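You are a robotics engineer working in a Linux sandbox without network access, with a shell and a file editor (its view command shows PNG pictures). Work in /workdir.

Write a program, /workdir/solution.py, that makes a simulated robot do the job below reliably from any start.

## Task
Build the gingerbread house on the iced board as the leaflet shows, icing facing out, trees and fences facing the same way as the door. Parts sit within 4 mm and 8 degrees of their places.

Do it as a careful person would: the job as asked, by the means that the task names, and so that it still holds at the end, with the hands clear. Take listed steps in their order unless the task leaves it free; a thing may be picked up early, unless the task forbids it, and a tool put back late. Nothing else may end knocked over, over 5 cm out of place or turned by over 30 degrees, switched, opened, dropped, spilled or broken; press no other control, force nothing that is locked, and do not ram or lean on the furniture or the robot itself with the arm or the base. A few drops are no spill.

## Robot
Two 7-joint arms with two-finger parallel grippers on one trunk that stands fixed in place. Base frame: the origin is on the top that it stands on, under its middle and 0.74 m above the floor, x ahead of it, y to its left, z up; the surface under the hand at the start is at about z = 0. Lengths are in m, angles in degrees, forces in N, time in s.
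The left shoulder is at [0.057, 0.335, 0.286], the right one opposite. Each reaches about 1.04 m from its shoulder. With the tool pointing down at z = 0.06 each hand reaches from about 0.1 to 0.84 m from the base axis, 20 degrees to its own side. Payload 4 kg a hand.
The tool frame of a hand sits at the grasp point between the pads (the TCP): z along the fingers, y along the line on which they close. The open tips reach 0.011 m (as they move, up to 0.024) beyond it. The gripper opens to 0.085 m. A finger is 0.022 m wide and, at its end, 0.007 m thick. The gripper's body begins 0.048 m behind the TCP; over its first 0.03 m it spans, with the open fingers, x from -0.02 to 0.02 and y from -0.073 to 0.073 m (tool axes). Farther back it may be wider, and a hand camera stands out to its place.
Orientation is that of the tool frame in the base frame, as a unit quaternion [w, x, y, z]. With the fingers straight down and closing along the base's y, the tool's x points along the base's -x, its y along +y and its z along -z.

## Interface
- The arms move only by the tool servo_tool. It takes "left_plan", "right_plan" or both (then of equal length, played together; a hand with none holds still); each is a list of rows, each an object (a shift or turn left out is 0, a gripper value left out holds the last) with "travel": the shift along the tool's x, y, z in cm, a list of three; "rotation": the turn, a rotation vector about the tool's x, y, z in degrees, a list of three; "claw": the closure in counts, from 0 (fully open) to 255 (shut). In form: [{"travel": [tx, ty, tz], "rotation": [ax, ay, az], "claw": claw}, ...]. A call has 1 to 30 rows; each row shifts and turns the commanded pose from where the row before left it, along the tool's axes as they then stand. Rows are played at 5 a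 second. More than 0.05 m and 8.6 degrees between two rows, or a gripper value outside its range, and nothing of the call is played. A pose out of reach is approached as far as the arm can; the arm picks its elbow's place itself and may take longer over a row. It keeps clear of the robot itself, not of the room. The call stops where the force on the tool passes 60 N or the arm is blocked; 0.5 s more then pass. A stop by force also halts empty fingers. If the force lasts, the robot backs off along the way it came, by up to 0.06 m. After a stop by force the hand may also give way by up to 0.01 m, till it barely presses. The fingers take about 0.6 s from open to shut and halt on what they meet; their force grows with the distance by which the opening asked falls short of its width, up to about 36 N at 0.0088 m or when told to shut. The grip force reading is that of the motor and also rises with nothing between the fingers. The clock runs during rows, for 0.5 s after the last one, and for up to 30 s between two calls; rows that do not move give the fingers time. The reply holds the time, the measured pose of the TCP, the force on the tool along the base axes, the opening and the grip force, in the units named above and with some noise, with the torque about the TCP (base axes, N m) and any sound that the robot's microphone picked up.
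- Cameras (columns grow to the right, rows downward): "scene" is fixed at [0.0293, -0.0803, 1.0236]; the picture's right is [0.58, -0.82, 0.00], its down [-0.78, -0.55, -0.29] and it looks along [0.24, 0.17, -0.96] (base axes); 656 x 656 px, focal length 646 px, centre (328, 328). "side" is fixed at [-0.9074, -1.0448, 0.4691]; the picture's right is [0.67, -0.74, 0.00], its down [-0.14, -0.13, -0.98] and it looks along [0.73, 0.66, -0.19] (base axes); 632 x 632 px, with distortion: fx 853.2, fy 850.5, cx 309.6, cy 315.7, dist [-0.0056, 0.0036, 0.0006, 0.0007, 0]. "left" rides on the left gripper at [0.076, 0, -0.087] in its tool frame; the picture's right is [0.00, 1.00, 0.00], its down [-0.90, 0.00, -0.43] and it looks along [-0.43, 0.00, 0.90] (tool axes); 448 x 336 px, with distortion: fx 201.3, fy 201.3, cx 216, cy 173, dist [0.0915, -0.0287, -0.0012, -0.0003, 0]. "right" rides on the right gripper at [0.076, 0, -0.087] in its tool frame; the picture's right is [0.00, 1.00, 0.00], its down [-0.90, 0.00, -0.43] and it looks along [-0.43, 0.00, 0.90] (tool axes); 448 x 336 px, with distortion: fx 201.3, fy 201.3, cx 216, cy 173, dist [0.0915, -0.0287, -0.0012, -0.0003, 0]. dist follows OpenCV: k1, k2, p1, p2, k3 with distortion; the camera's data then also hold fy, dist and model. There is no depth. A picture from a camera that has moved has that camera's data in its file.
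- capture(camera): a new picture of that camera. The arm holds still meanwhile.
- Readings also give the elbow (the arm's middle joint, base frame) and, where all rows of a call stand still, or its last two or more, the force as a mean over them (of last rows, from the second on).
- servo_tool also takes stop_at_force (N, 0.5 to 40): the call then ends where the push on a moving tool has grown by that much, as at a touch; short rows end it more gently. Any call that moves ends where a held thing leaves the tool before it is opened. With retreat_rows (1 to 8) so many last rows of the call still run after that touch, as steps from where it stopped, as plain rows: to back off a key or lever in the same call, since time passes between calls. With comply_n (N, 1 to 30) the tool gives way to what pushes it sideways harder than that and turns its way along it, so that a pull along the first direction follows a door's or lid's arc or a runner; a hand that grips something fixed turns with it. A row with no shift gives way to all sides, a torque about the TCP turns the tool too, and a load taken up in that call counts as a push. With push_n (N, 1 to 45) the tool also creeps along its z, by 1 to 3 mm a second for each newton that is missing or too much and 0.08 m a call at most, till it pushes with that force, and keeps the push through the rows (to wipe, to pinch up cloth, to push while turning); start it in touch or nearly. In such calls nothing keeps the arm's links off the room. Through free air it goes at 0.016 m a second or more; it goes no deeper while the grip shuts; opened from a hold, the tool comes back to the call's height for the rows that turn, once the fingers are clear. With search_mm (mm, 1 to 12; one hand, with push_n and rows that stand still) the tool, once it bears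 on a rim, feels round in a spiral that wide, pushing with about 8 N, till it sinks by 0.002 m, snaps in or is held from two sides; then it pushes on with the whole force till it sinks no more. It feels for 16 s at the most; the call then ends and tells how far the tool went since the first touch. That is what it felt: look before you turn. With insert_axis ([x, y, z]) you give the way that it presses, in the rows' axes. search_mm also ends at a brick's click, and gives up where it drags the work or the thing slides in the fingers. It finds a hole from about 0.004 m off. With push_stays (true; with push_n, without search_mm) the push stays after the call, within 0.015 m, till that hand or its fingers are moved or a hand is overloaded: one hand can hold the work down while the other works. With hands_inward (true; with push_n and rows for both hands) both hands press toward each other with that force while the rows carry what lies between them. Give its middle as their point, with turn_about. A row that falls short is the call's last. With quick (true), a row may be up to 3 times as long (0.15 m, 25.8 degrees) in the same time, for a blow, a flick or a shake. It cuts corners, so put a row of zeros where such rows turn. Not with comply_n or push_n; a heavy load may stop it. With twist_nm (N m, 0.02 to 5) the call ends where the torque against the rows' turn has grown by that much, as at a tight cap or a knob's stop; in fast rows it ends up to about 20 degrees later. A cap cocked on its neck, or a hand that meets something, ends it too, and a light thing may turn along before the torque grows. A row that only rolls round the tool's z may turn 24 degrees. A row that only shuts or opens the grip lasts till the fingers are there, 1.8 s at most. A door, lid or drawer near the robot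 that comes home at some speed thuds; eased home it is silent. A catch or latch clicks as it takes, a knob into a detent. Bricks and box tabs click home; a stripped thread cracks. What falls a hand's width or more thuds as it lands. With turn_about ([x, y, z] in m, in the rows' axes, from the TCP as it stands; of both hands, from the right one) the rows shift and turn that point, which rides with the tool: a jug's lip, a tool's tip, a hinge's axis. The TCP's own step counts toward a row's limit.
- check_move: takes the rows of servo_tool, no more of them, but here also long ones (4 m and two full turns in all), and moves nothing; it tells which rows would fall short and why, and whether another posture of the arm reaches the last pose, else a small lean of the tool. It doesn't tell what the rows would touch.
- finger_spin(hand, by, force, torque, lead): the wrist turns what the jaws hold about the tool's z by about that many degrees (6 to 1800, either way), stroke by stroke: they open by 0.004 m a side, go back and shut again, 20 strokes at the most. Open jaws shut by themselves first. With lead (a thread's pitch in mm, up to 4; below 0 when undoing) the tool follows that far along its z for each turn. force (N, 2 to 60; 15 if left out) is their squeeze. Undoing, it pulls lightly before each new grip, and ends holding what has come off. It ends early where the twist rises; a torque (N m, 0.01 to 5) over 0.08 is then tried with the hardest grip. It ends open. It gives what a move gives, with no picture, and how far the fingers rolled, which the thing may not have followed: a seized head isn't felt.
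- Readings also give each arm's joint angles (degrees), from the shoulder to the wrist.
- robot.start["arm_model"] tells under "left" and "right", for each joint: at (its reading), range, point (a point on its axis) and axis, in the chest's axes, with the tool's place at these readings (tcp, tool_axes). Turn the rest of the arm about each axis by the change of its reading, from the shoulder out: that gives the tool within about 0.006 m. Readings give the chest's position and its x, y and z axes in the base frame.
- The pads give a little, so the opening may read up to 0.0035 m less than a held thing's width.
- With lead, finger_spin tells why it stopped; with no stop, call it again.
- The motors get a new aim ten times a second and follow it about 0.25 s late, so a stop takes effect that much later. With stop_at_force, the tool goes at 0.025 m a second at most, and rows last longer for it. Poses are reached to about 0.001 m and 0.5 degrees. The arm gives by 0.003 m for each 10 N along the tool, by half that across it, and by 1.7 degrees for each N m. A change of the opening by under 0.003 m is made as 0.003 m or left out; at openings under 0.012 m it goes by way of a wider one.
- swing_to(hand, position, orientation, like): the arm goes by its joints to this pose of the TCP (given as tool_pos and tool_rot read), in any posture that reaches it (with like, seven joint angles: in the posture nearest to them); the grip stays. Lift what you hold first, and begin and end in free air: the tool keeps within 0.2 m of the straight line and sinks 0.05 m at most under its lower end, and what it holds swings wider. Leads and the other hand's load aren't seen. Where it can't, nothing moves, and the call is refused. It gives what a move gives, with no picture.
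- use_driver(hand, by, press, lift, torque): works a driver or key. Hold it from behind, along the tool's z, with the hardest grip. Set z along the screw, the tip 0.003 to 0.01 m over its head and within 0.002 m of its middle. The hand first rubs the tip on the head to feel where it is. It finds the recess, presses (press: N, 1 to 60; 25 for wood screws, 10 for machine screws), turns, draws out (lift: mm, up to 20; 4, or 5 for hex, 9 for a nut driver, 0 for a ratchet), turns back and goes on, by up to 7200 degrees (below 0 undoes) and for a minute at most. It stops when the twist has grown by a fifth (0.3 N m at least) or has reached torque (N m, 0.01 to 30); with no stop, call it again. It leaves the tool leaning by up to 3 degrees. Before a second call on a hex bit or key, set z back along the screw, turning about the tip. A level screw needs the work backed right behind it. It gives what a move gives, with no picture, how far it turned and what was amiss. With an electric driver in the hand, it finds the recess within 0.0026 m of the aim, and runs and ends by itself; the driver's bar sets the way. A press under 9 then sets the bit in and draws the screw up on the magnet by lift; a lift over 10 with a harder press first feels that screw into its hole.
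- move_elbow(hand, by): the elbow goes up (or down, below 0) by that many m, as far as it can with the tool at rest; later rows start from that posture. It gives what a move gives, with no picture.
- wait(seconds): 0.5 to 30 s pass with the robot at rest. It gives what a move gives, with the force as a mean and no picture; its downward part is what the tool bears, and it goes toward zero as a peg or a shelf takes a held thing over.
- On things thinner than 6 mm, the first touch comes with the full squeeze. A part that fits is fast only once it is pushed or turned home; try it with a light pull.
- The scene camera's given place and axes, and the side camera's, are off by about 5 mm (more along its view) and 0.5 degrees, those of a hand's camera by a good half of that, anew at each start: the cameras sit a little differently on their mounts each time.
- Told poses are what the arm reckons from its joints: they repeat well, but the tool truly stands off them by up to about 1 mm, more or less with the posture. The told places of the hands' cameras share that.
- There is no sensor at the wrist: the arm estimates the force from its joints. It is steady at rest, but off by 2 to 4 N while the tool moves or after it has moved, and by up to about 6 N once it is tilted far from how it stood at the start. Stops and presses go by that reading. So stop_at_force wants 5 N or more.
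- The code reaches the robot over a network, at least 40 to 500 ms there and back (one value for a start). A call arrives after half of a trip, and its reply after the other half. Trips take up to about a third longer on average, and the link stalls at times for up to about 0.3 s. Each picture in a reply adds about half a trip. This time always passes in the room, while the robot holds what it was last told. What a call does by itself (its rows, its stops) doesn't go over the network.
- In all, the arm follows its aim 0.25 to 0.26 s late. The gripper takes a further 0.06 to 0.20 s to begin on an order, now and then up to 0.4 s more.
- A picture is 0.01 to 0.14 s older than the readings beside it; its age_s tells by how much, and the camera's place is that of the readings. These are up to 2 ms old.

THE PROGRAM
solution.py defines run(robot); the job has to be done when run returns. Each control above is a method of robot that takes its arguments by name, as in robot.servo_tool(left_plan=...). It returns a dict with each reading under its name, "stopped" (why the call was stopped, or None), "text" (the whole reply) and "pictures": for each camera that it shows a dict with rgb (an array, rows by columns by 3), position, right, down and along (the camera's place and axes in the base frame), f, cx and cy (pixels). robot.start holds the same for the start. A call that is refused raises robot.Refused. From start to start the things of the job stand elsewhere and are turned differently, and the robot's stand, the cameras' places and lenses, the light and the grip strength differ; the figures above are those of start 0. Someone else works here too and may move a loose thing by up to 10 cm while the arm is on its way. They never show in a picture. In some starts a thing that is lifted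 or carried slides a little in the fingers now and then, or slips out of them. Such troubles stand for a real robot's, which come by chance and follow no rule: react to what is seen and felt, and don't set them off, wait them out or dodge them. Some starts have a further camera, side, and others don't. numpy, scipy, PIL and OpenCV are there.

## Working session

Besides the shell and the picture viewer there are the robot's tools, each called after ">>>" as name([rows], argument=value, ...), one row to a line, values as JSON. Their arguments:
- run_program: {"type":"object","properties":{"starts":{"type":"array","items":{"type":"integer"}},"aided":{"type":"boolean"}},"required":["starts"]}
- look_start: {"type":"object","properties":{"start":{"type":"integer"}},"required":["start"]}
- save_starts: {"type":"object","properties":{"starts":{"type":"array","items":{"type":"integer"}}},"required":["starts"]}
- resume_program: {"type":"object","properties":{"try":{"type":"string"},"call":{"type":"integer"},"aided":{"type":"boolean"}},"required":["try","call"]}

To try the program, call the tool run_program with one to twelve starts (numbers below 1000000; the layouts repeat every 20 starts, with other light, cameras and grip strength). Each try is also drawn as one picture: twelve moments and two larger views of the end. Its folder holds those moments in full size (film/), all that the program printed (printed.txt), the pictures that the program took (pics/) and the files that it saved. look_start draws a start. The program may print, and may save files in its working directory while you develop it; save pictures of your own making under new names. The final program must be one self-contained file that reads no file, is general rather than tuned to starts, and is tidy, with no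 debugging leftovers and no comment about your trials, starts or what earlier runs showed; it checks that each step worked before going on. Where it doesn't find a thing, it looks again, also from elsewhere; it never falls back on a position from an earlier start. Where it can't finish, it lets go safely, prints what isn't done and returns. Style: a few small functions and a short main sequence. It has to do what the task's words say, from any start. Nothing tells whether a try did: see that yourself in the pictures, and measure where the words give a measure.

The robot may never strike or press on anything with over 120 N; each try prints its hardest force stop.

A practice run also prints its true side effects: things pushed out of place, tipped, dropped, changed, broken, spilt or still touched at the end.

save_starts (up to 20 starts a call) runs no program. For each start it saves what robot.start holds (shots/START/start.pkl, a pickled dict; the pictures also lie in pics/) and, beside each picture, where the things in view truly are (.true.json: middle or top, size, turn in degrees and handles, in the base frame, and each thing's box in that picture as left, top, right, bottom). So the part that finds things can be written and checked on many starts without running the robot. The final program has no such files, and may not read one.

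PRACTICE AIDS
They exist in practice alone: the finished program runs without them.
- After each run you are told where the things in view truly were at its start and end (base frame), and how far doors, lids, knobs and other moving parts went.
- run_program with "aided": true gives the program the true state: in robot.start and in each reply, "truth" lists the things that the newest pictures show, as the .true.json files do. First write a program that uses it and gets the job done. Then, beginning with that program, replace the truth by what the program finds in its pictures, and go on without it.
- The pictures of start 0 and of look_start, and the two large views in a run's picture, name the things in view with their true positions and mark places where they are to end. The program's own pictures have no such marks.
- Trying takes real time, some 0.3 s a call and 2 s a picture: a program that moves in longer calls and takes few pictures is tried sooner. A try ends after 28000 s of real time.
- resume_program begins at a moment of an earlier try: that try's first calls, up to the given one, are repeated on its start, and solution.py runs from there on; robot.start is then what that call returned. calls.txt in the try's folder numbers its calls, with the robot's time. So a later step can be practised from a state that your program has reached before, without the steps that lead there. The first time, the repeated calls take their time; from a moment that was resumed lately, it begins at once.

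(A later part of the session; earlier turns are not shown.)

```bash
cd /workdir/dev; cat p5_plan.py; cat p6_work.py
```

```text
# ---------------------------------------------------------------- the leaflet, and how to carry out a step of it

@dataclass(eq=False)
class Way:
    """A piece's poses from its seat: down to just over it, and then into the mouth of its slot."""
    approach: list
    dip: list


@dataclass(eq=False)
class Step:
    """A piece's seat on the board, the ways that lead there, and the turns that leave it alike."""
    name: str
    part: Part
    seat: np.ndarray
    ways: list
    turns: tuple = (0,)
    door: bool = False


def up(mm, heading=0):
    return shift(z=mm * MM) @ turn("z", heading)


def corner_first(half_length, tilt):
    """Ways that dip one corner into the slot and slide it to the end, so that the other corner must fit."""
    def pose(side, along, height, share):
        corner = side * half_length * MM
        return shift(corner + side * along * MM, 0, height * MM) @ turn("y", side * tilt * share) @ shift(-corner)

    return [Way([pose(s, -2.2, 38, 1), pose(s, -2.2, 17, 1)],
                [pose(s, -2.2, 14, 1), pose(s, -2.2, 9.3, 1), pose(s, 1.2, 9.3, 1), pose(s, 1.8, 6.5, 0), up(6)]) for s in (1, -1)]


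def leaflet_steps():
    def slot(x, y, heading=0):
        return shift(x * MM, y * MM, -12 * MM) @ turn("z", heading)

    def roof(side):
        return slot(0, 35, 90 - 90 * side) @ shift(52 * MM, 0, 61 * MM) @ turn("y", 40) @ shift(x=-34.2 * MM) @ turn("z", 90)

    between_gables = [Way([up(85, a), up(40, a), up(40), up(18)], [up(14), up(8)]) for a in (25, -25)]
    sides = (("left", -1), ("right", 1))
    return [Step("door gable", GABLE, slot(0, -10), corner_first(45, 3.5), door=True),
            Step("window gable", GABLE, slot(0, 80, 180), corner_first(45, 3.5)),
            *[Step(f"{name} wall", WALL, slot(41.5 * s, 35, 90 * s), between_gables) for name, s in sides],
            *[Step(f"{name} roof slab", SLAB, roof(s), [Way([up(30), up(12)], [up(4), up(2)])], (0, 180)) for name, s in sides],
            Step("chimney", CHIMNEY, slot(0, 35) @ up(103), [Way([up(35), up(10)], [up(5), up(3)])], (0, 180)),
            *[Step(f"{name} tree", TREE, slot(66 * s, -52), corner_first(9, 13)) for name, s in sides],
            Step("lollipop", LOLLIPOP, slot(26, -52), [Way([up(40), up(18)], [up(14), up(8)])], tuple(range(0, 360, 15))),
            *[Step(f"{name} fence", FENCE, slot(52 * s, -94), corner_first(30, 5)) for name, s in sides]]


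@dataclass(eq=False)
class Plan:
    """held: the piece in the tool frame; seat and way as in a step; q_pick and q_entry: joint angles over both places."""
    cost: float
    arm: Arm
    held: np.ndarray
    width: float
    seat: np.ndarray
    way: Way
    hover: float = 0.0
    q_pick: np.ndarray = None
    q_seat: np.ndarray = None
    q_entry: np.ndarray = None


def tilt_of(T):
    """The angle between a pose's z and the vertical."""
    return np.degrees(np.arccos(abs(T[..., 2, 2]).clip(max=1)))


def grasps(piece):
    """The tool poses that take hold of a piece, each with the width there and how awkward it is."""
    part = piece.shape
    for rank, (upright, width) in enumerate(part.holds):
        reach = reach_of_tips(width)
        tips = [(a, b * width / 2, reach) for a in (-0.011, 0.011) for b in (-1, 1)]
        for flip in (0, 180):
            for lean in sorted({s * lean for lean in part.leans for s in (1, -1)}):
                G = upright @ turn("z", flip) @ turn("y", lean) @ shift(z=0.011 - reach)
                G = piece.pose @ shift(z=max(0, part.floor - carry(G, tips)[:, 2].min())) @ G
                G = shift(z=max(0, 1.5 * MM - carry(G, tips)[:, 2].min())) @ G
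                if G[2, 2] < -0.45:
                    yield G, width, 0.3 * rank + (tilt_of(G) / 28) ** 2


def opening(width, to_take):
    """How far the fingers open to take a piece, or to let it go."""
    return min(width + (0.016 if to_take else 0.006), 0.08)


def tightness(arm, poses, q, gap, piece):
    """The cost of how near the arm comes to other things at these poses: infinite if it would touch them."""
    room, balls = arm.room, arm.outline(poses, q, gap)
    free = min(distance_from(room.fixed + room.pieces(piece), balls, False), arm.off_itself(poses, q))
    if min(free, distance_from([room.board], balls)) < 0.4 * MM:
        return np.inf
    return 3 * ramp(free, 0.015, 0) + min(6.0, ramp(room.off_clutter(balls), 0.01, 0).sum() / 40)


def work_out(plan, piece):
    """Complete a plan by the moves at both ends, and add to its cost."""
    arm, room = plan.arm, plan.arm.room
    grasp = piece.pose @ inv(plan.held)
    lowest = carry(grasp, gripper(round(opening(plan.width, True) / MM)).skin)[:, 2].min()
    plan.hover = max(carry(piece.pose, piece.shape.skin)[:, 2].max() + 0.018 - lowest, 0.035)
    pick = np.array([grasp, shift(z=plan.hover / 2) @ grasp, shift(z=plan.hover) @ grasp])
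    place = np.array([room.board.pose @ plan.seat @ T @ inv(plan.held) for T in [np.eye(4), plan.way.dip[1]] + plan.way.approach[::-1]])
    q_pick, q_place = arm.follow(plan.q_pick, pick), arm.follow(plan.q_seat, place)
    if q_pick is None or q_place is None:
        plan.cost = np.inf
        return plan
    plan.q_pick, plan.q_entry = q_pick[-1], q_place[-1]
    plan.cost += tightness(arm, place, q_place, opening(plan.width, False), piece)
    if plan.cost < np.inf:
        plan.cost += tightness(arm, pick, q_pick, opening(plan.width, True), piece)
    return plan


def can_carry(plan, piece):
    arm, room = plan.arm, plan.arm.room
    start = shift(z=plan.hover) @ piece.pose @ inv(plan.held)
    entry = room.board.pose @ plan.seat @ plan.way.approach[0] @ inv(plan.held)
    with room.without(piece), arm.supposing(plan.width):
        return arm.route(start, plan.q_pick, entry, plan.q_entry, Body(piece.shape, plan.held), alone=True) is not None


def plans(arms, step, piece):
    """The ways to bring a piece to its seat with one grasp, best first."""
    board, rough, done = arms[0].room.board.pose, [], []
    tools, widths, awkward = map(np.array, zip(*grasps(piece)))
    held = inv(tools) @ piece.pose
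    for arm in arms:
        q_pick, pick_cost = arm.kin.postures(tools)
        options = [(i, step.seat @ turn("z", a)) for i in np.flatnonzero(np.isfinite(pick_cost)) for a in step.turns]
        options = [(i, seat) for i, seat in options if (seat @ inv(held[i]))[2, 2] < -0.25]
        if options:
            seated = np.array([board @ seat @ inv(held[i]) for i, seat in options])
            for (i, seat), tilt, q, cost in zip(options, tilt_of(seated), *arm.kin.postures(seated)):
                cost += pick_cost[i] + awkward[i] + (tilt / 45) ** 2 + abs(q - q_pick[i]).max() / 150
                rough += [Plan(cost, arm, held[i], widths[i], seat, way, 0.0, q_pick[i], q) for way in step.ways]
    rough = sorted((plan for plan in rough if plan.cost < 20), key=lambda plan: plan.cost)
    while rough or done:
        best = min(done, key=lambda plan: plan.cost, default=None)
        if rough and (best is None or rough[0].cost < best.cost):
            done += [plan for plan in [work_out(rough.pop(0), piece)] if plan.cost < np.inf]
        else:
            done.remove(best)
            if can_carry(best, piece):
                yield best


def detours(arms, step, piece):
    """Steps that lay a piece down in a free place from where one grasp brings it to its seat, with their costs."""
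    room, part = arms[0].room, piece.shape
    spots = [np.array([[x, y, 0.02, 0.03]]) for x in np.arange(0.14, 0.5, 0.05) for y in np.arange(-0.35, 0.36, 0.05)]
    with room.without(piece):
        spots = [s[0, :3] for s in spots if min(distance_from(room.bodies(), s, False), room.off_clutter(s)[0]) > 0.04]
    rise = [inv(part.rest) @ up(mm) @ part.rest for mm in (40, 10, 5)]
    for spot in sorted(spots, key=lambda spot: norm(spot - piece.middle))[:24:2]:
        for heading in range(0, 360, 60):
            pose = shift(*spot[:2]) @ turn("z", heading) @ shift(*-carry(part.rest, part.middle) * [1, 1, 0]) @ part.rest
            aside = Step(f"{step.name} laid aside", part, inv(room.board.pose) @ pose, [Way(rise[:1], rise[1:])])
            first = next(plans(arms, aside, piece), None)
            with room.without(piece):
                second = first and next(plans(arms, step, Body(part, pose)), None)
            if second:
                yield first.cost + second.cost, aside


# ---------------------------------------------------------------- the work

SEARCH = [(0, 0), (0, 0), (0, 1.1), (0, -1.1), (1, 0), (-1, 0), (1, 1.5), (-1, -1.5), (-1, 1.5), (1, -1.5)]


def choose(site, step):
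    """The loose piece that suits a step, after a close look at it."""
    seat = (site.room.board.pose @ step.seat)[:3, 3]
    for piece in sorted((p for p in site.room.loose if p.shape is step.part), key=lambda p: norm(p.middle - seat)):
        if not piece.shape.flat:
            site.refit(piece, site.close_view(piece.middle, 0.24, 0, 12), 0.5)
            return piece
        if site.shows_door(piece) == step.door:
            return piece
    raise Trouble(f"no {step.name} is to be found")


def take(site, step, piece):
    """Pick a piece up in a way that suits the step, and tell that way."""
    for plan in islice(plans(site.arms, step, piece), 20):
        arm, above = plan.arm, shift(z=plan.hover)
        say("  plan", arm.side, "cost %.1f" % plan.cost, "tilt %.0f" % tilt_of(piece.pose @ inv(plan.held)), show(plan.held), plan.q_pick.round(), plan.q_entry.round())  # DEV
        arm.other.park()
        arm.fingers(opening(plan.width, True))
        if arm.travel(above @ piece.pose @ inv(plan.held), plan.q_pick):
            break
    else:
        raise Trouble(f"no hand can take the {piece.shape.name}")
    site.refit(piece, arm.look(), [0, 1, 0, 0, 0, 1] if piece.shape.flat else 0.8)
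    grasp = piece.pose @ inv(plan.held)
    arm.move(above @ grasp, grasp, stop_at_force=9)
    state(arm, "around")  # DEV
    if piece.shape is LOLLIPOP:
        arm.fingers(plan.width - 4.5 * MM)
    else:
        arm.pinch(plan.width, 3.5 if piece.shape.flat else 2.2)
    state(arm, "shut")  # DEV
    if not arm.holding() or abs(arm.gap - plan.width) > 2 * MM:
        raise Trouble(f"the fingers missed the {piece.shape.name}")
    arm.load, arm.source = Body(piece.shape, plan.held), piece.pose
    site.room.loose.remove(piece)
    arm.move(above @ grasp, step=0.008)
    state(arm, "lifted")  # DEV
    return plan


def let_go(arm):
    """Open the fingers a little and draw them back along themselves."""
    piece, arm.load = Body(arm.load.shape, arm.tool @ arm.load.pose), None
    arm.fingers(opening(arm.gap, False))
    depth = reach_of_tips(arm.gap) - carry(inv(arm.tool) @ piece.pose, piece.shape.skin)[:, 2].min()
    arm.move(arm.aim @ shift(z=-min(depth + 0.012, 0.06)), step=0.012)
    return piece


def lay_down(site, arm, pose):
    """Set the load down at a pose away from the board."""
    goal = pose @ inv(arm.load.pose)
    if arm.go_to_any([shift(z=0.04) @ goal], margin=-0.03):
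        arm.glide(shift(z=0.5 * MM) @ goal, stop_at_force=6)
        site.room.loose.append(let_go(arm))


def tool_for(plan, offset):
    """The tool pose that has the load at this offset from its seat."""
    return plan.arm.room.board.pose @ plan.seat @ offset @ inv(plan.arm.load.pose)


def check_load(site, plan):
    """Measure how the load sits in the hand; tells how high its foot's higher end is over the seat."""
    arm, load = plan.arm, plan.arm.load
    if not arm.holding():
        raise Trouble(f"the {load.shape.name} has slipped out")
    if load.shape.flat:
        load.pose = plan.held @ motion(twist_of(inv(plan.held) @ load.pose) * [1, 0, 1, 0, 1, 0])
    pose = site.regard(arm, Body(load.shape, arm.tool @ load.pose), play_in_hand(load))
    load.pose, offset = inv(arm.tool) @ pose, inv(site.room.board.pose @ plan.seat) @ pose
    say("    at", show(offset), "F", arm.reply[arm.side + "_wrist_force"], "grip", arm.grip)  # DEV
    return carry(offset, load.shape.skin[load.shape.skin[:, 2] < MM])[:, 2].max()


def seat_load(site, plan, aside):
    """One go at bringing the load from just over its seat right down into it; tells whether it got there."""
    arm, sunk = plan.arm, plan.arm.load.shape.sunk
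    poised, *dip = [tool_for(plan, aside @ T) for T in plan.way.dip]
    arm.settle(poised)
    state(arm, "poised")  # DEV
    ahead = shift(*(arm.aim - poised)[:3, 3])
    arm.glide(*[ahead @ T for T in dip], step=0.002, stop_at_force=7)
    state(arm, "in")  # DEV
    if sunk and check_load(site, plan) > sunk - 1.8 * MM:
        return False
    for _ in range(2):
        seat = site.room.board.pose @ plan.seat
        height = (inv(seat) @ arm.tool @ arm.load.pose)[2, 3]
        arm.glide(shift(*(0.2 * MM - height) * seat[:3, 2]) @ arm.aim, step=0.003, stop_at_force=7)
        state(arm, "seated")  # DEV
        if not sunk or check_load(site, plan) < 2.2 * MM:
            return True
    return False


def put(site, plan):
    """Carry the load to its seat, watched by the other hand, and leave it there; tells how it then stands."""
    arm, part = plan.arm, plan.arm.load.shape
    if not arm.travel(tool_for(plan, plan.way.approach[0]), plan.q_entry):
        raise Trouble(f"there is no way for the {part.name}")
    state(arm, "entry")  # DEV
    site.watch(arm, *[site.room.board.pose @ plan.seat @ T for T in (plan.way.approach[-1], np.eye(4))])
    check_load(site, plan)
    arm.move(*[tool_for(plan, T) for T in plan.way.approach], stop_at_force=9)
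    for x, y in SEARCH:
        check_load(site, plan)
        if seat_load(site, plan, shift(x * MM, y * MM)):
            piece = let_go(arm)
            piece.pose = site.regard(arm, piece, spread(2, 3))
            return piece
        say("  MISSED")  # DEV
        height = (inv(site.room.board.pose @ plan.seat) @ arm.tool @ arm.load.pose)[2, 3]
        arm.move(shift(z=part.sunk + 0.009 - height) @ arm.aim, tool_for(plan, plan.way.approach[-1]), step=0.006)
    raise Trouble(f"the {part.name} does not go into its place")


def sits(site, step, piece):
    """Whether a piece stands in its seat."""
    seats = [site.room.board.pose @ step.seat @ turn("z", a) for a in step.turns]
    offset = min((inv(seat) @ piece.pose for seat in seats), key=lambda T: apart(np.eye(4), T)[1])
    distance = norm(carry(offset, step.part.middle) - step.part.middle)
    angle = tilt_of(offset) if step.part is LOLLIPOP else apart(np.eye(4), offset)[1]
    say("  PLACED", step.name, "%.1f mm %.1f deg" % (distance / MM, angle), show(offset))  # DEV
    return distance < 3.2 * MM and angle < 6


def carry_out(site, step):
    room, piece = site.room, choose(site, step)
    if not next(plans(site.arms, step, piece), None):
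        _, aside = min(islice(detours(site.arms, step, piece), 5), key=lambda found: found[0], default=(0, None))
        if not aside:
            raise Trouble(f"no hand can take the {step.part.name}")
        lay_down(site, take(site, aside, piece).arm, room.board.pose @ aside.seat)
        piece = choose(site, step)
    for _ in range(3):
        piece = put(site, take(site, step, piece))
        if sits(site, step, piece):
            return room.built.append(piece)
        room.loose.append(piece)
    raise Trouble(f"the {step.name} does not stay in its place")


def clear_hands(site):
    """Put back what a hand still holds, and take both hands out of the way."""
    for arm in sorted(site.arms, key=lambda arm: arm.load is not None):
        if arm.load and arm.holding():
            arm.glide(shift(z=0.03) @ arm.aim, step=0.01)
            lay_down(site, arm, arm.source)
        elif arm.load or arm.gap < 0.07:
            arm.load = None
            arm.fingers(opening(arm.gap, False))
            arm.glide(shift(z=0.05) @ arm.aim, step=0.012)
        arm.park()


def attempt(site, step):
    """Carry out a step, looking round anew after each trouble; tells whether it is done."""
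    for offset in (0.03, -0.03, 0.0):
        try:
            carry_out(site, step)
            return True
        except Trouble as trouble:
            print(f"{step.name}: {trouble}")
            say("TROUBLE", trouble)  # DEV
            if STOP_AT_TROUBLE: raise  # DEV
            clear_hands(site)
            site.survey(offset)
    return False


def run(robot):
    robot = wrap(robot)  # DEV
    site, steps = Site(robot), leaflet_steps()
    begin(site, steps)  # DEV
    try:
        site.first_survey()
        while steps:
            say("STEP", steps[0].name)  # DEV
            save_state(site)  # DEV
            if not attempt(site, steps[0]):
                break
            steps.pop(0)
            say("  TRUE", audit(site))  # DEV
        clear_hands(site)
    except Trouble as trouble:
        print(trouble)
    finally:  # DEV
        dump(site)  # DEV
    print("Not done: " + ", ".join(step.name for step in steps) if steps else "The house is built.")
```

```bash
cd /workdir/dev; cat dbg.py; cat lib.py; cat sub.py; cat vf.py
```

```text
import pickle, time
np.set_printoptions(precision=2, suppress=True, linewidth=220)
LOG, FITS, STATE = [], [], {"t": 0, "truth": [], "calls": 0}
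STOP_AT_TROUBLE = False
def show(T): return '%s ypr %s' % ((T[:3, 3] * 1000).round(1), Rotation.from_matrix(T[:3, :3]).as_euler('ZYX', degrees=True).round(1))
Match.__repr__ = lambda m: "%s %d/%d" % (m.pose is not None and show(m.pose), m.met, m.due)
def say(*a):
    line = ' '.join(map(str, ('%4.0f #%d p%d' % (STATE["t"], STATE["calls"], len(LOG)), *a)))
    open('say.txt', 'a').write(line + '\n')
    if any(k in line for k in ('!!', 'MISSING', 'cpu')): print(line[:110], flush=True)
NAMES = {id(s): n for n, s in list(globals().items()) if isinstance(s, Shape)}
def body(b): return (NAMES.get(id(b.shape)) or [g for g in range(100) if gripper(g) is b.shape][0], b.pose.copy())
def keep(shot, tag):
    shot.index = len(LOG)
    LOG.append(dict(tag=tag, told=shot.told, png=cv2.imencode('.png', shot.rgb.astype(np.uint8))[1], focal=shot.focal, centre=shot.centre, dist=shot.dist,
                    hands=[body(b) for b in shot.hands], balls=shot.balls, room=[body(b) for b in STATE["site"].room.pieces()] if "site" in STATE else []))
def note_fit(shots, part, guess, pose, room):
    FITS.append(dict(shots=[s.index for s in shots], nudges=[s.nudge for s in shots], part=NAMES[id(part)], guess=guess, pose=pose, board=room.board.pose.copy(), pieces=[body(b) for b in room.pieces()]))
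def dump(site):
    cams = dict(scene=site.camera, left=site.arms[0].camera, right=site.arms[1].camera)
    pickle.dump(dict(shots=LOG, fits=FITS, cams={k: (c.mount, c.white) for k, c in cams.items()}, fixed=[body(b) for b in site.room.fixed], board=site.room.board and site.room.board.pose,
                     clutter=site.room.clutter and site.room.clutter.data.astype(np.float32)), open('log.pkl', 'wb'))
    say("cpu %.0f" % time.process_time())
def heard(arm):
    r = arm.reply; STATE["t"] = r["time"]
    lines = [l for l in r["text"].splitlines() if "heard" in l]
    if lines or r["stopped"]: say("  !!", arm.side, r["stopped"], lines)
import os
RESUME = os.environ.get("RESUME") or None
def unbody(b): return Body(globals()[b[0]], b[1])
def wrap(robot):
    class Spy:
        def __getattr__(self, name):
            f = getattr(robot, name)
            if name not in ("servo_tool", "capture", "swing_to", "wait"): return f
            def call(**k):
                STATE["calls"] += 1
                r = f(**k)
                if "truth" in r: STATE["truth"] = merge(r["truth"], STATE["truth"])
                return r
            return call
    spy = Spy(); spy.start = robot.start
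    if RESUME:
        STATE["saved"] = pickle.load(open(RESUME, 'rb')); STATE["calls"] = STATE["saved"]["calls"]
        spy.start = {**STATE["saved"]["start"], **{k: v for k, v in spy.wait(seconds=0.5).items() if k != "pictures"}}
    STATE["start"] = {k: v for k, v in spy.start.items()}; STATE["truth"] = spy.start.get("truth", [])
    return spy
def merge(new, old):
    keep_old = [u for u in old if not any(t["name"] == u["name"] for t in new) or (sum(t["name"] == u["name"] for t in new) < sum(t["name"] == u["name"] for t in old)
                and min(norm(np.subtract(t["centre"], u["centre"])) for t in new if t["name"] == u["name"]) == max(min(norm(np.subtract(t["centre"], v["centre"])) for t in new if t["name"] == u["name"]) for v in old if v["name"] == u["name"]))]
    return new + keep_old
def save_state(site):
    r = site.room
    pickle.dump(dict(start=STATE["start"], calls=STATE["calls"], claws=[a.claw for a in site.arms], clutter=r.clutter.data.astype(np.float32),
                     cams=[(c.mount, c.white) for c in (site.camera, site.arms[0].camera, site.arms[1].camera)], shares=[b.share for b in r.loose],
                     **{k: [body(b) for b in v] for k, v in dict(loose=r.loose, built=r.built, fixed=r.fixed[1:], two=[r.board, r.unseen]).items()}), open('state%d.pkl' % len(r.built), 'wb'))
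def begin(site, steps):
    STATE["site"] = site
    if RESUME:
        def restore():
            d, r = STATE["saved"], site.room
            r.loose, r.built, more, (r.board, r.unseen) = [[unbody(b) for b in d[k]] for k in ("loose", "built", "fixed", "two")]
            r.fixed += more; r.clutter = cKDTree(d["clutter"])
            for b, s in zip(r.loose, d["shares"]): b.share = s
            for c, (m, w) in zip((site.camera, site.arms[0].camera, site.arms[1].camera), d["cams"]): c.mount, c.white = m, w
            for a, c in zip(site.arms, d["claws"]): a.claw = c
            del steps[:len(r.built)]
            del steps[LIMIT:]
        site.first_survey = restore
LIMIT = 12
def error(site, piece):
    ts = [t for t in STATE["truth"] if piece.shape.name.split()[-1] in t["name"]]
    if not ts: return ''
    t = min(ts, key=lambda t: norm(piece.middle - t["centre"]))
    return 'err %s tilt %s' % (((piece.middle - t["centre"]) * 1000).round(1), t.get("tilt"))
def state(arm, tag=''):
    r = arm.reply
    say('    [%s] %s F=%s gap=%.1f grip=%.1f' % (tag, show(inv(arm.aim) @ arm.tool), r[arm.side + '_wrist_force'], arm.gap * 1000, arm.grip))
def audit(site):
    ts = STATE["truth"]; b = [t for t in ts if t["name"] == "iced board"]
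    if not b: return ''
    B = shift(*b[0]["centre"][:2], 0.018) @ turn("z", b[0]["yaw"]); out = []
    for step in leaflet_steps()[:len(site.room.built)]:
        c = carry(B @ step.seat, step.part.middle)
        t = min([t for t in ts if step.part.name.split()[-1] in t["name"]], key=lambda t: norm(c - t["centre"]))
        out.append('%s%s/%s' % (step.part.name[:2], ((t["centre"] - c) * 1000).round().astype(int), t["tilt"]))
    return ' '.join(out)
import pickle,json,time,sys,glob
exec(''.join(open('/workdir/dev/'+f).read() for f in ('p1_geom.py','p2_see.py','p3_arm.py','p5_plan.py')))
from mont import mont
np.set_printoptions(precision=2,suppress=True,linewidth=200)
def heard(a): pass
def keep(s,t): return s
def show(T): return '%s ypr %s'%(T[:3,3]*1000,Rotation.from_matrix(T[:3,:3]).as_euler('ZYX',degrees=True))
def draw(shot,items,sc=3,crop=None,mask=None):
    im=cv2.resize(shot.rgb.astype(np.uint8),None,fx=sc,fy=sc,interpolation=cv2.INTER_CUBIC)
    for shape,T in items:
        p=shot.pixels(shape.rim(carry(inv(T),shot.pose[:3,3]))[0],T)
        for q in (p+.5)*sc-.5: cv2.circle(im,tuple(int(round(a*4)) for a in q),3,(0,255,255),-1,cv2.LINE_AA,2)
    if mask is not None:
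        m=cv2.resize(mask,None,fx=sc,fy=sc,interpolation=cv2.INTER_NEAREST); im[cv2.Canny(m*255,50,100)>0]=(255,0,255)
    if crop:
        c=(shot.pixels(items[0][0].middle,items[0][1])*sc).astype(int); c=np.clip(c,crop,np.array(im.shape[1::-1])-crop); im=im[c[1]-crop:c[1]+crop,c[0]-crop:c[0]+crop]
    return im
def truth(i):
    seen={}
    for f in glob.glob(f'/workdir/shots/{i%20}/pics/*.true.json'):
        for t in json.load(open(f))['things']: seen[(t['name'],tuple(t['centre']))]=t
    return list(seen.values())
PARTS={'door gable':GABLE,'window gable':GABLE,'gingerbread wall':WALL,'biscuit tree':TREE,'biscuit fence':FENCE,'roof slab':SLAB,'biscuit chimney':CHIMNEY,'red lollipop':LOLLIPOP}
def truth_pose(t):
    p=PARTS[t['name']]; yaw=t['yaw']+(90 if p is SLAB else 0)
    if p is LOLLIPOP: return shift(*t['centre'][:2])@turn('z',yaw+LOLLI_YAW)@shift(*-carry(p.rest,p.middle)*[1,1,0])@p.rest
    return shift(*t['centre'][:2])@turn('z',yaw)@p.rest
LOLLI_YAW=270
class Fake:
    def __init__(s,i): s.start=pickle.load(open(f'/workdir/shots/{i}/start.pkl','rb'))
def truth_room(i):
    room=Room(); rb=Fake(i); arms=[Arm(rb,s,room) for s in ('left','right')]; arms[0].other,arms[1].other=arms[::-1]
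    pts=[np.array([[5,5,5.]])]
    for t in truth(i):
        if t['name']=='gingerbread leaflet':
            leaf=shift(*t['centre'][:2])@turn('z',t['yaw']+90)@shift(x=-.0965)
            room.fixed+=[Body(LEAFLET,leaf),Body(WINDOW_WALL,leaf)]; room.unseen=Body(UNSEEN,leaf)
        elif t['name']=='iced board': room.board=Body(BOARD,shift(*t['centre'][:2],.018)@turn('z',t['yaw']))
        elif t['name'] in PARTS:
            b=Body(PARTS[t['name']],truth_pose(t)); b.door=t['name']=='door gable'; room.loose.append(b)
        else:
            sz=np.array(t['size']); g=np.stack(np.meshgrid(*[np.arange(-a/2,a/2,d) for a,d in zip(sz,(.006,.006,.012))]),-1).reshape(-1,3)
            pts.append(carry(shift(*t['centre'])@turn('z',t['yaw']),g))
    room.clutter=cKDTree(np.concatenate(pts))
    return room,arms
exec(open('/workdir/dev/p4_site.py').read())
def say(*a): print(*a)
def unbody(b): return Body(gripper(b[0]) if isinstance(b[0],int) else globals()[b[0]],b[1])
def load(run):
    D=pickle.load(open(glob.glob(f'/workdir/runs/{run}/log.pkl')[0],'rb')); cams={}
    for k,(m,w) in D['cams'].items(): cams[k]=Camera(spread(3,.4)); cams[k].mount,cams[k].white=m,w
    S=[]
    for d in D['shots']:
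        P=d['told']; s=Shot(dict(right=P[:3,0],down=P[:3,1],along=P[:3,2],position=P[:3,3],rgb=cv2.imdecode(d['png'],1),f=d['focal'][0],fy=d['focal'][1],cx=d['centre'][0],cy=d['centre'][1],dist=d['dist']),cams[d['tag']],[unbody(b) for b in d['hands']],d['balls'])
        s.room=[unbody(b) for b in d['room']]; s.tag=d['tag']; S.append(s)
    for f in D['fits']:
        for k,n in zip(f['shots'],f['nudges']): S[k].nudge=n
        f['part']=globals()[f['part']]; f['pieces']=[unbody(b) for b in f['pieces']]; f['S']=[S[k] for k in f['shots']]
    return D,S
def fitpics(f,sc=4,crop=300,mask=True):
    return [draw(s,[(f['part'],f['pose']),(BOARD,f['board'])],sc,crop,s.hiding(f['part'],f['pose'],f['pieces']) if mask else None) for s in f['S']]
def log_room(run,p):
    D,S=load(run); i=int(run.split('start')[1]); room=Room(); rb=Fake(i%20); arms=[Arm(rb,s,room) for s in ('left','right')]; arms[0].other,arms[1].other=arms[::-1]
    room.fixed=[unbody(b) for b in D['fixed']]; room.post=room.fixed[0]; room.unseen=Body(UNSEEN,room.fixed[1].pose); room.board=Body(BOARD,D['board']); room.clutter=cKDTree(D['clutter'])
    for b in S[p-1].room: (room.built if abs(carry(inv(room.board.pose),b.middle)[:2]).max()<.1 else room.loose).append(b)
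    return room,arms,D,S
def sub(f,a,b,n=1):
    s=open(f).read(); assert s.count(a)>=1,(f,a); open(f,'w').write(s.replace(a,b) if n==0 else s.replace(a,b,n))
def cut(f,a,b,new):
    s=open(f).read(); i=s.index(a); j=s.index(b,i) if b else len(s); open(f,'w').write(s[:i]+new+s[j:])
exec(open('/workdir/dev/lib.py').read())
ims=[]
for a in sys.argv[1:]:
    run,ps=a.split(':'); D,S=load(run)
    for p in ps.split(','):
        f=[f for f in D['fits'] if f['shots'][-1]==int(p)-1][0]; ims+=fitpics(f,4,260)
mont(ims,'/workdir/v/a.png',4 if len(ims)>4 else 2,1 if len(ims)>4 else 1.3)
```

```bash
cd /workdir/runs; ls | tail -8; ls 020_start6; grep -v ' board ' 020_start6/say.txt | sed -n '/STEP left wall/,/STEP left roof/p' | cut -c1-200
```

```text
017_start5
017_start6
018_start5
019_start5
020_start1
020_start2
020_start3
020_start6
calls.txt
film
film.png
log.pkl
pics
printed.txt
say.txt
solution.py
state0.pkl
state1.pkl
state10.pkl
state11.pkl
state2.pkl
state3.pkl
state4.pkl
state5.pkl
state6.pkl
state7.pkl
state8.pkl
state9.pkl
 291 #125 p42 STEP left wall
 308 #132 p43   refit wall [0.  2.8 0. ] ypr [ 3.9 -0.  -0. ] 70/79 err [ 3.3 -0.1  0.1] tilt 0
 308 #132 p43   face True icing 0.29 red 0.00 seen 0.80
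 308 #132 p43   plan left cost 6.6 tilt 0 [-0.  -0.  60.9] ypr [  0.   0. 180.] [ 20.  25.  -0. 117.   0.  38.  74.] [ 44.  32.   8.  93.  -5.  56. 118.]
 325 #137 p44   refit wall [ 7.7  0.2 -0. ] ypr [0.7 0.  0. ] 76/109 err [ 0.2 -7.6  0.1] tilt 0
 328 #138 p44     [around] [0.1 0.2 0. ] ypr [ 0.1  0.  -0.1] F=[0.2, -0.1, 2.8] gap=22.9 grip=0.0
 332 #141 p44     pinch 0.00067 0.0068 4.3
 332 #141 p44     [shut] [ 0.1  0.2 -0.2] ypr [ 0.1  0.  -0.1] F=[0.2, 0.0, 2.8] gap=6.8 grip=4.3
 334 #142 p44     [lifted] [0.5 0.  0.2] ypr [ 0.1  0.  -0.1] F=[0.5, 2.2, 1.2] gap=6.8 grip=4.4
 341 #145 p44     [entry] [-0.3 -0.2  0.2] ypr [ 0.1  0.1 -0.2] F=[0.4, -0.1, 1.0] gap=6.8 grip=4.6
 354 #148 p44   watch doubt 1.04 best 0.80 [-0.   -0.23  0.12]
 354 #150 p46   regard wall [-0.5 -0.6  1.2] ypr [ 0.  -0.1  0.1] 158/163 err [0.7 0.4 1.4] tilt 0
 354 #150 p46     at [-0.4 -1.1 86. ] ypr [25.  -0.1 -0.1] F [0.4, -0.1, 1.0] grip 4.6
 360 #153 p48   regard wall [ 1.5 -0.4 -0.2] ypr [ 0.  -1.9 -0. ] 48/72 err [-0.2 -0.4  1.2] tilt 0
 360 #153 p48     at [ 1.  -0.5 17.8] ypr [ 0.1 -1.8 -0. ] F [0.6, 0.2, 1.5] grip 4.8
 366 #157 p48     [poised] [ 0.4  0.8 -0.2] ypr [-0.1  0.2  0.1] F=[-0.2, 0.3, -0.4] gap=6.8 grip=4.4
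 367 #158 p48     [in] [ 0.3  0.2 -0.1] ypr [-0.1  0.2  0.1] F=[0.5, 0.3, 2.0] gap=6.8 grip=4.3
 367 #160 p50   regard wall [-1.3 -0.4 -1.1] ypr [-0.   2.3  0. ] 22/24 err [-0.1  0.2  0.5] tilt 2
 367 #160 p50     at [-1.  0.  7.] ypr [0.1 2.1 0.1] F [0.5, 0.3, 2.0] grip 4.3
 370 #161 p50     [seated] [0.7 0.1 0.3] ypr [-0.1  0.2  0.1] F=[0.2, 0.3, 2.7] gap=6.8 grip=4.1
 370 #163 p52   regard wall [ 0.4 -0.4  0.3] ypr [-0.  -0.8  0. ] 20/20 err [-0.5  0.2  0.6] tilt 2
 370 #163 p52     at [-0.1  0.   0.1] ypr [0.1 1.3 0.1] F [0.2, 0.3, 2.7] grip 4.1
 375 #167 p54   regard wall [ 0.8  0.  -0.9] ypr [-0.  -1.4  0.3] 54/58 err [-0.5 -0.7  0.7] tilt 0
 375 #167 p54   PLACED left wall 1.1 mm 0.4 deg [ 0.7  0.2 -0.8] ypr [ 0.1 -0.1  0.4]
 375 #167 p54   TRUE ga[1 0 1]/0 ga[ 1 -1  1]/0 wa[0 0 0]/0
 375 #167 p54 STEP right wall
 388 #172 p55   refit wall [ 0.2 -0.7 -0. ] ypr [0.3 0.  0. ] 77/79 err [ 1.2  0.1 -0.1] tilt 0
 388 #172 p55   face False icing 0.31 red 0.00 seen 0.80
 388 #172 p55   plan left cost 7.2 tilt 0 [-0.   0.  60.9] ypr [  0.   0. 180.] [ -2.  24.  -0. 119.   0.  37.  96.] [ 50.  39.   7.  80.  -5.  62. -69.]
 400 #176 p56   refit wall [ 0.  -0.2  0.1] ypr [ 0.4  0.  -0. ] 81/109 err [0.3 0.1 0.1] tilt 0
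 404 #177 p56     [around] [-0.1  0.7  0.9] ypr [-0.  -0.1  0. ] F=[1.3, 0.4, 0.4] gap=22.9 grip=0.1
 408 #180 p56     pinch 0.00067 0.0068 0.5
 411 #182 p56     pinch 0.001 0.0068 2.4
 411 #182 p56     [shut] [0.1 0.1 0.1] ypr [-0.  -0.1  0. ] F=[0.5, 0.3, -0.5] gap=6.8 grip=2.4
 413 #183 p56     [lifted] [0.2 0.5 0. ] ypr [-0.  -0.1  0.1] F=[0.8, 0.9, -0.6] gap=6.8 grip=2.6
 426 #186 p56     [entry] [-0.2  0.3  0.8] ypr [-0.1  0.1 -0. ] F=[0.8, 1.7, 0.6] gap=6.8 grip=2.7
 439 #189 p56   watch doubt 3.54 best 0.89 [ 0.13 -0.13  0.18]
 439 #191 p58   regard wall [0.8 0.5 1.7] ypr [-0.  -1.4  0. ] 94/110 err [-0.4 -0.5  1.4] tilt 0
 439 #191 p58     at [ 0.7  0.5 85.9] ypr [25.1 -1.5 -0. ] F [0.8, 1.7, 0.6] grip 2.7
 445 #194 p60   regard wall [-3.5  0.1 -3.1] ypr [ 0.  2. -0.] 34/35 err [-3.4 -0.3 -2. ] tilt 1
 445 #194 p60     at [-4.  -0.5 14.5] ypr [-0.   1.9  0.3] F [1.4, 1.6, 1.0] grip 2.4
 450 #198 p60     [poised] [-0.4  0.5  0.2] ypr [-0.1 -0.   0.1] F=[0.3, 0.9, 0.9] gap=6.8 grip=2.7
 452 #199 p60     [in] [-0.5 -0.1  0.1] ypr [ 0.  -0.2  0.2] F=[-0.1, 0.2, 2.6] gap=6.8 grip=2.5
 452 #201 p62   regard wall [1.7 0.1 1.3] ypr [ 0.  -0.7 -0. ] 9/9 err [-1.5 -0.6 -0.9] tilt 1
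 452 #201 p62     at [1.  0.4 9.6] ypr [-0.1 -0.6  0.2] F [-0.1, 0.2, 2.6] grip 2.5
 452 #201 p62   MISSED
 455 #204 p64   regard wall [-4.6 -0.3 -2.5] ypr [-0.   4.3 -0. ] 32/35 err [-3.4 -0.4 -1.8] tilt 2
 455 #204 p64     at [-4.9 -0.6 15.7] ypr [ 0.1  4.4 -0.2] F [0.9, -0.4, 1.4] grip 2.9
 460 #207 p64     [poised] [-0.6  0.3 -0.4] ypr [-0.1 -0.  -0.1] F=[-2.0, 1.8, 0.8] gap=6.8 grip=2.6
 462 #208 p64     [in] [-0.3  0.3 -0.2] ypr [-0.1 -0.  -0.2] F=[-0.9, 0.5, 2.4] gap=6.8 grip=2.8
 462 #210 p66   regard wall [1.6 0.2 1.3] ypr [ 0.  -1.5 -0. ] 10/10 err [-0.8 -0.4 -1.4] tilt 3
 462 #210 p66     at [2.3 0.5 9.1] ypr [ 0.1 -1.5 -0.2] F [-0.9, 0.5, 2.4] grip 2.8
 462 #210 p66   MISSED
 464 #213 p68   regard wall [-1.7  0.2  2.7] ypr [-0.   3.8 -0. ] 31/36 err [-0.8 -0.7  0.7] tilt 4
 464 #213 p68     at [-1.2  0.1 20.3] ypr [ 0.1  3.5 -0. ] F [0.4, 0.9, 1.0] grip 2.7
 470 #217 p68     [poised] [0.3 0.  0.1] ypr [ 0.  -0.1  0. ] F=[0.9, 0.9, -0.3] gap=6.8 grip=2.3
 472 #218 p68     [in] [-0.5  0.6  0.6] ypr [-0.1 -0.1 -0.2] F=[1.6, 0.3, 1.4] gap=7.3 grip=3.1
 472 #220 p70   regard wall [-0.2  0.2 -0.1] ypr [-0.   0.5 -0. ] 13/13 err [-0.9 -0.9  0.3] tilt 1
 472 #220 p70     at [-0.9  1.1  7.8] ypr [ 0.   0.6 -0.2] F [1.6, 0.3, 1.4] grip 3.1
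 475 #221 p70     [seated] [-0.2  0.6 -0.3] ypr [-0.1 -0.1 -0.1] F=[2.4, 0.5, 1.9] gap=7.3 grip=3.0
 475 #223 p72   regard wall [-0.3  0.4  0. ] ypr [ 0.   0.6 -0. ] 14/14 err [-0.7  0.3  1.6] tilt 1
 475 #223 p72     at [-1.1  1.   1.1] ypr [ 0.1  1.1 -0.1] F [2.4, 0.5, 1.9] grip 3.0
 480 #227 p74   regard wall [-0.2 -0.5 -0.6] ypr [-0.2  0.4  1.9] 22/22 err [-0.7 -0.3  2. ] tilt 0
 480 #227 p74   PLACED right wall 0.7 mm 2.3 deg [-1.2  0.6  0.5] ypr [-0.1  1.5  1.7]
 480 #227 p74   TRUE ga[0 0 1]/0 ga[ 3 -1  1]/4 wa[0 0 0]/0 wa[ 1 -1  0]/0
 480 #227 p74 STEP left roof slab
```

```bash
cd /workdir/dev; python vf.py 020_start6:46,48,58,60,62,70
```

```text
(no output)
```

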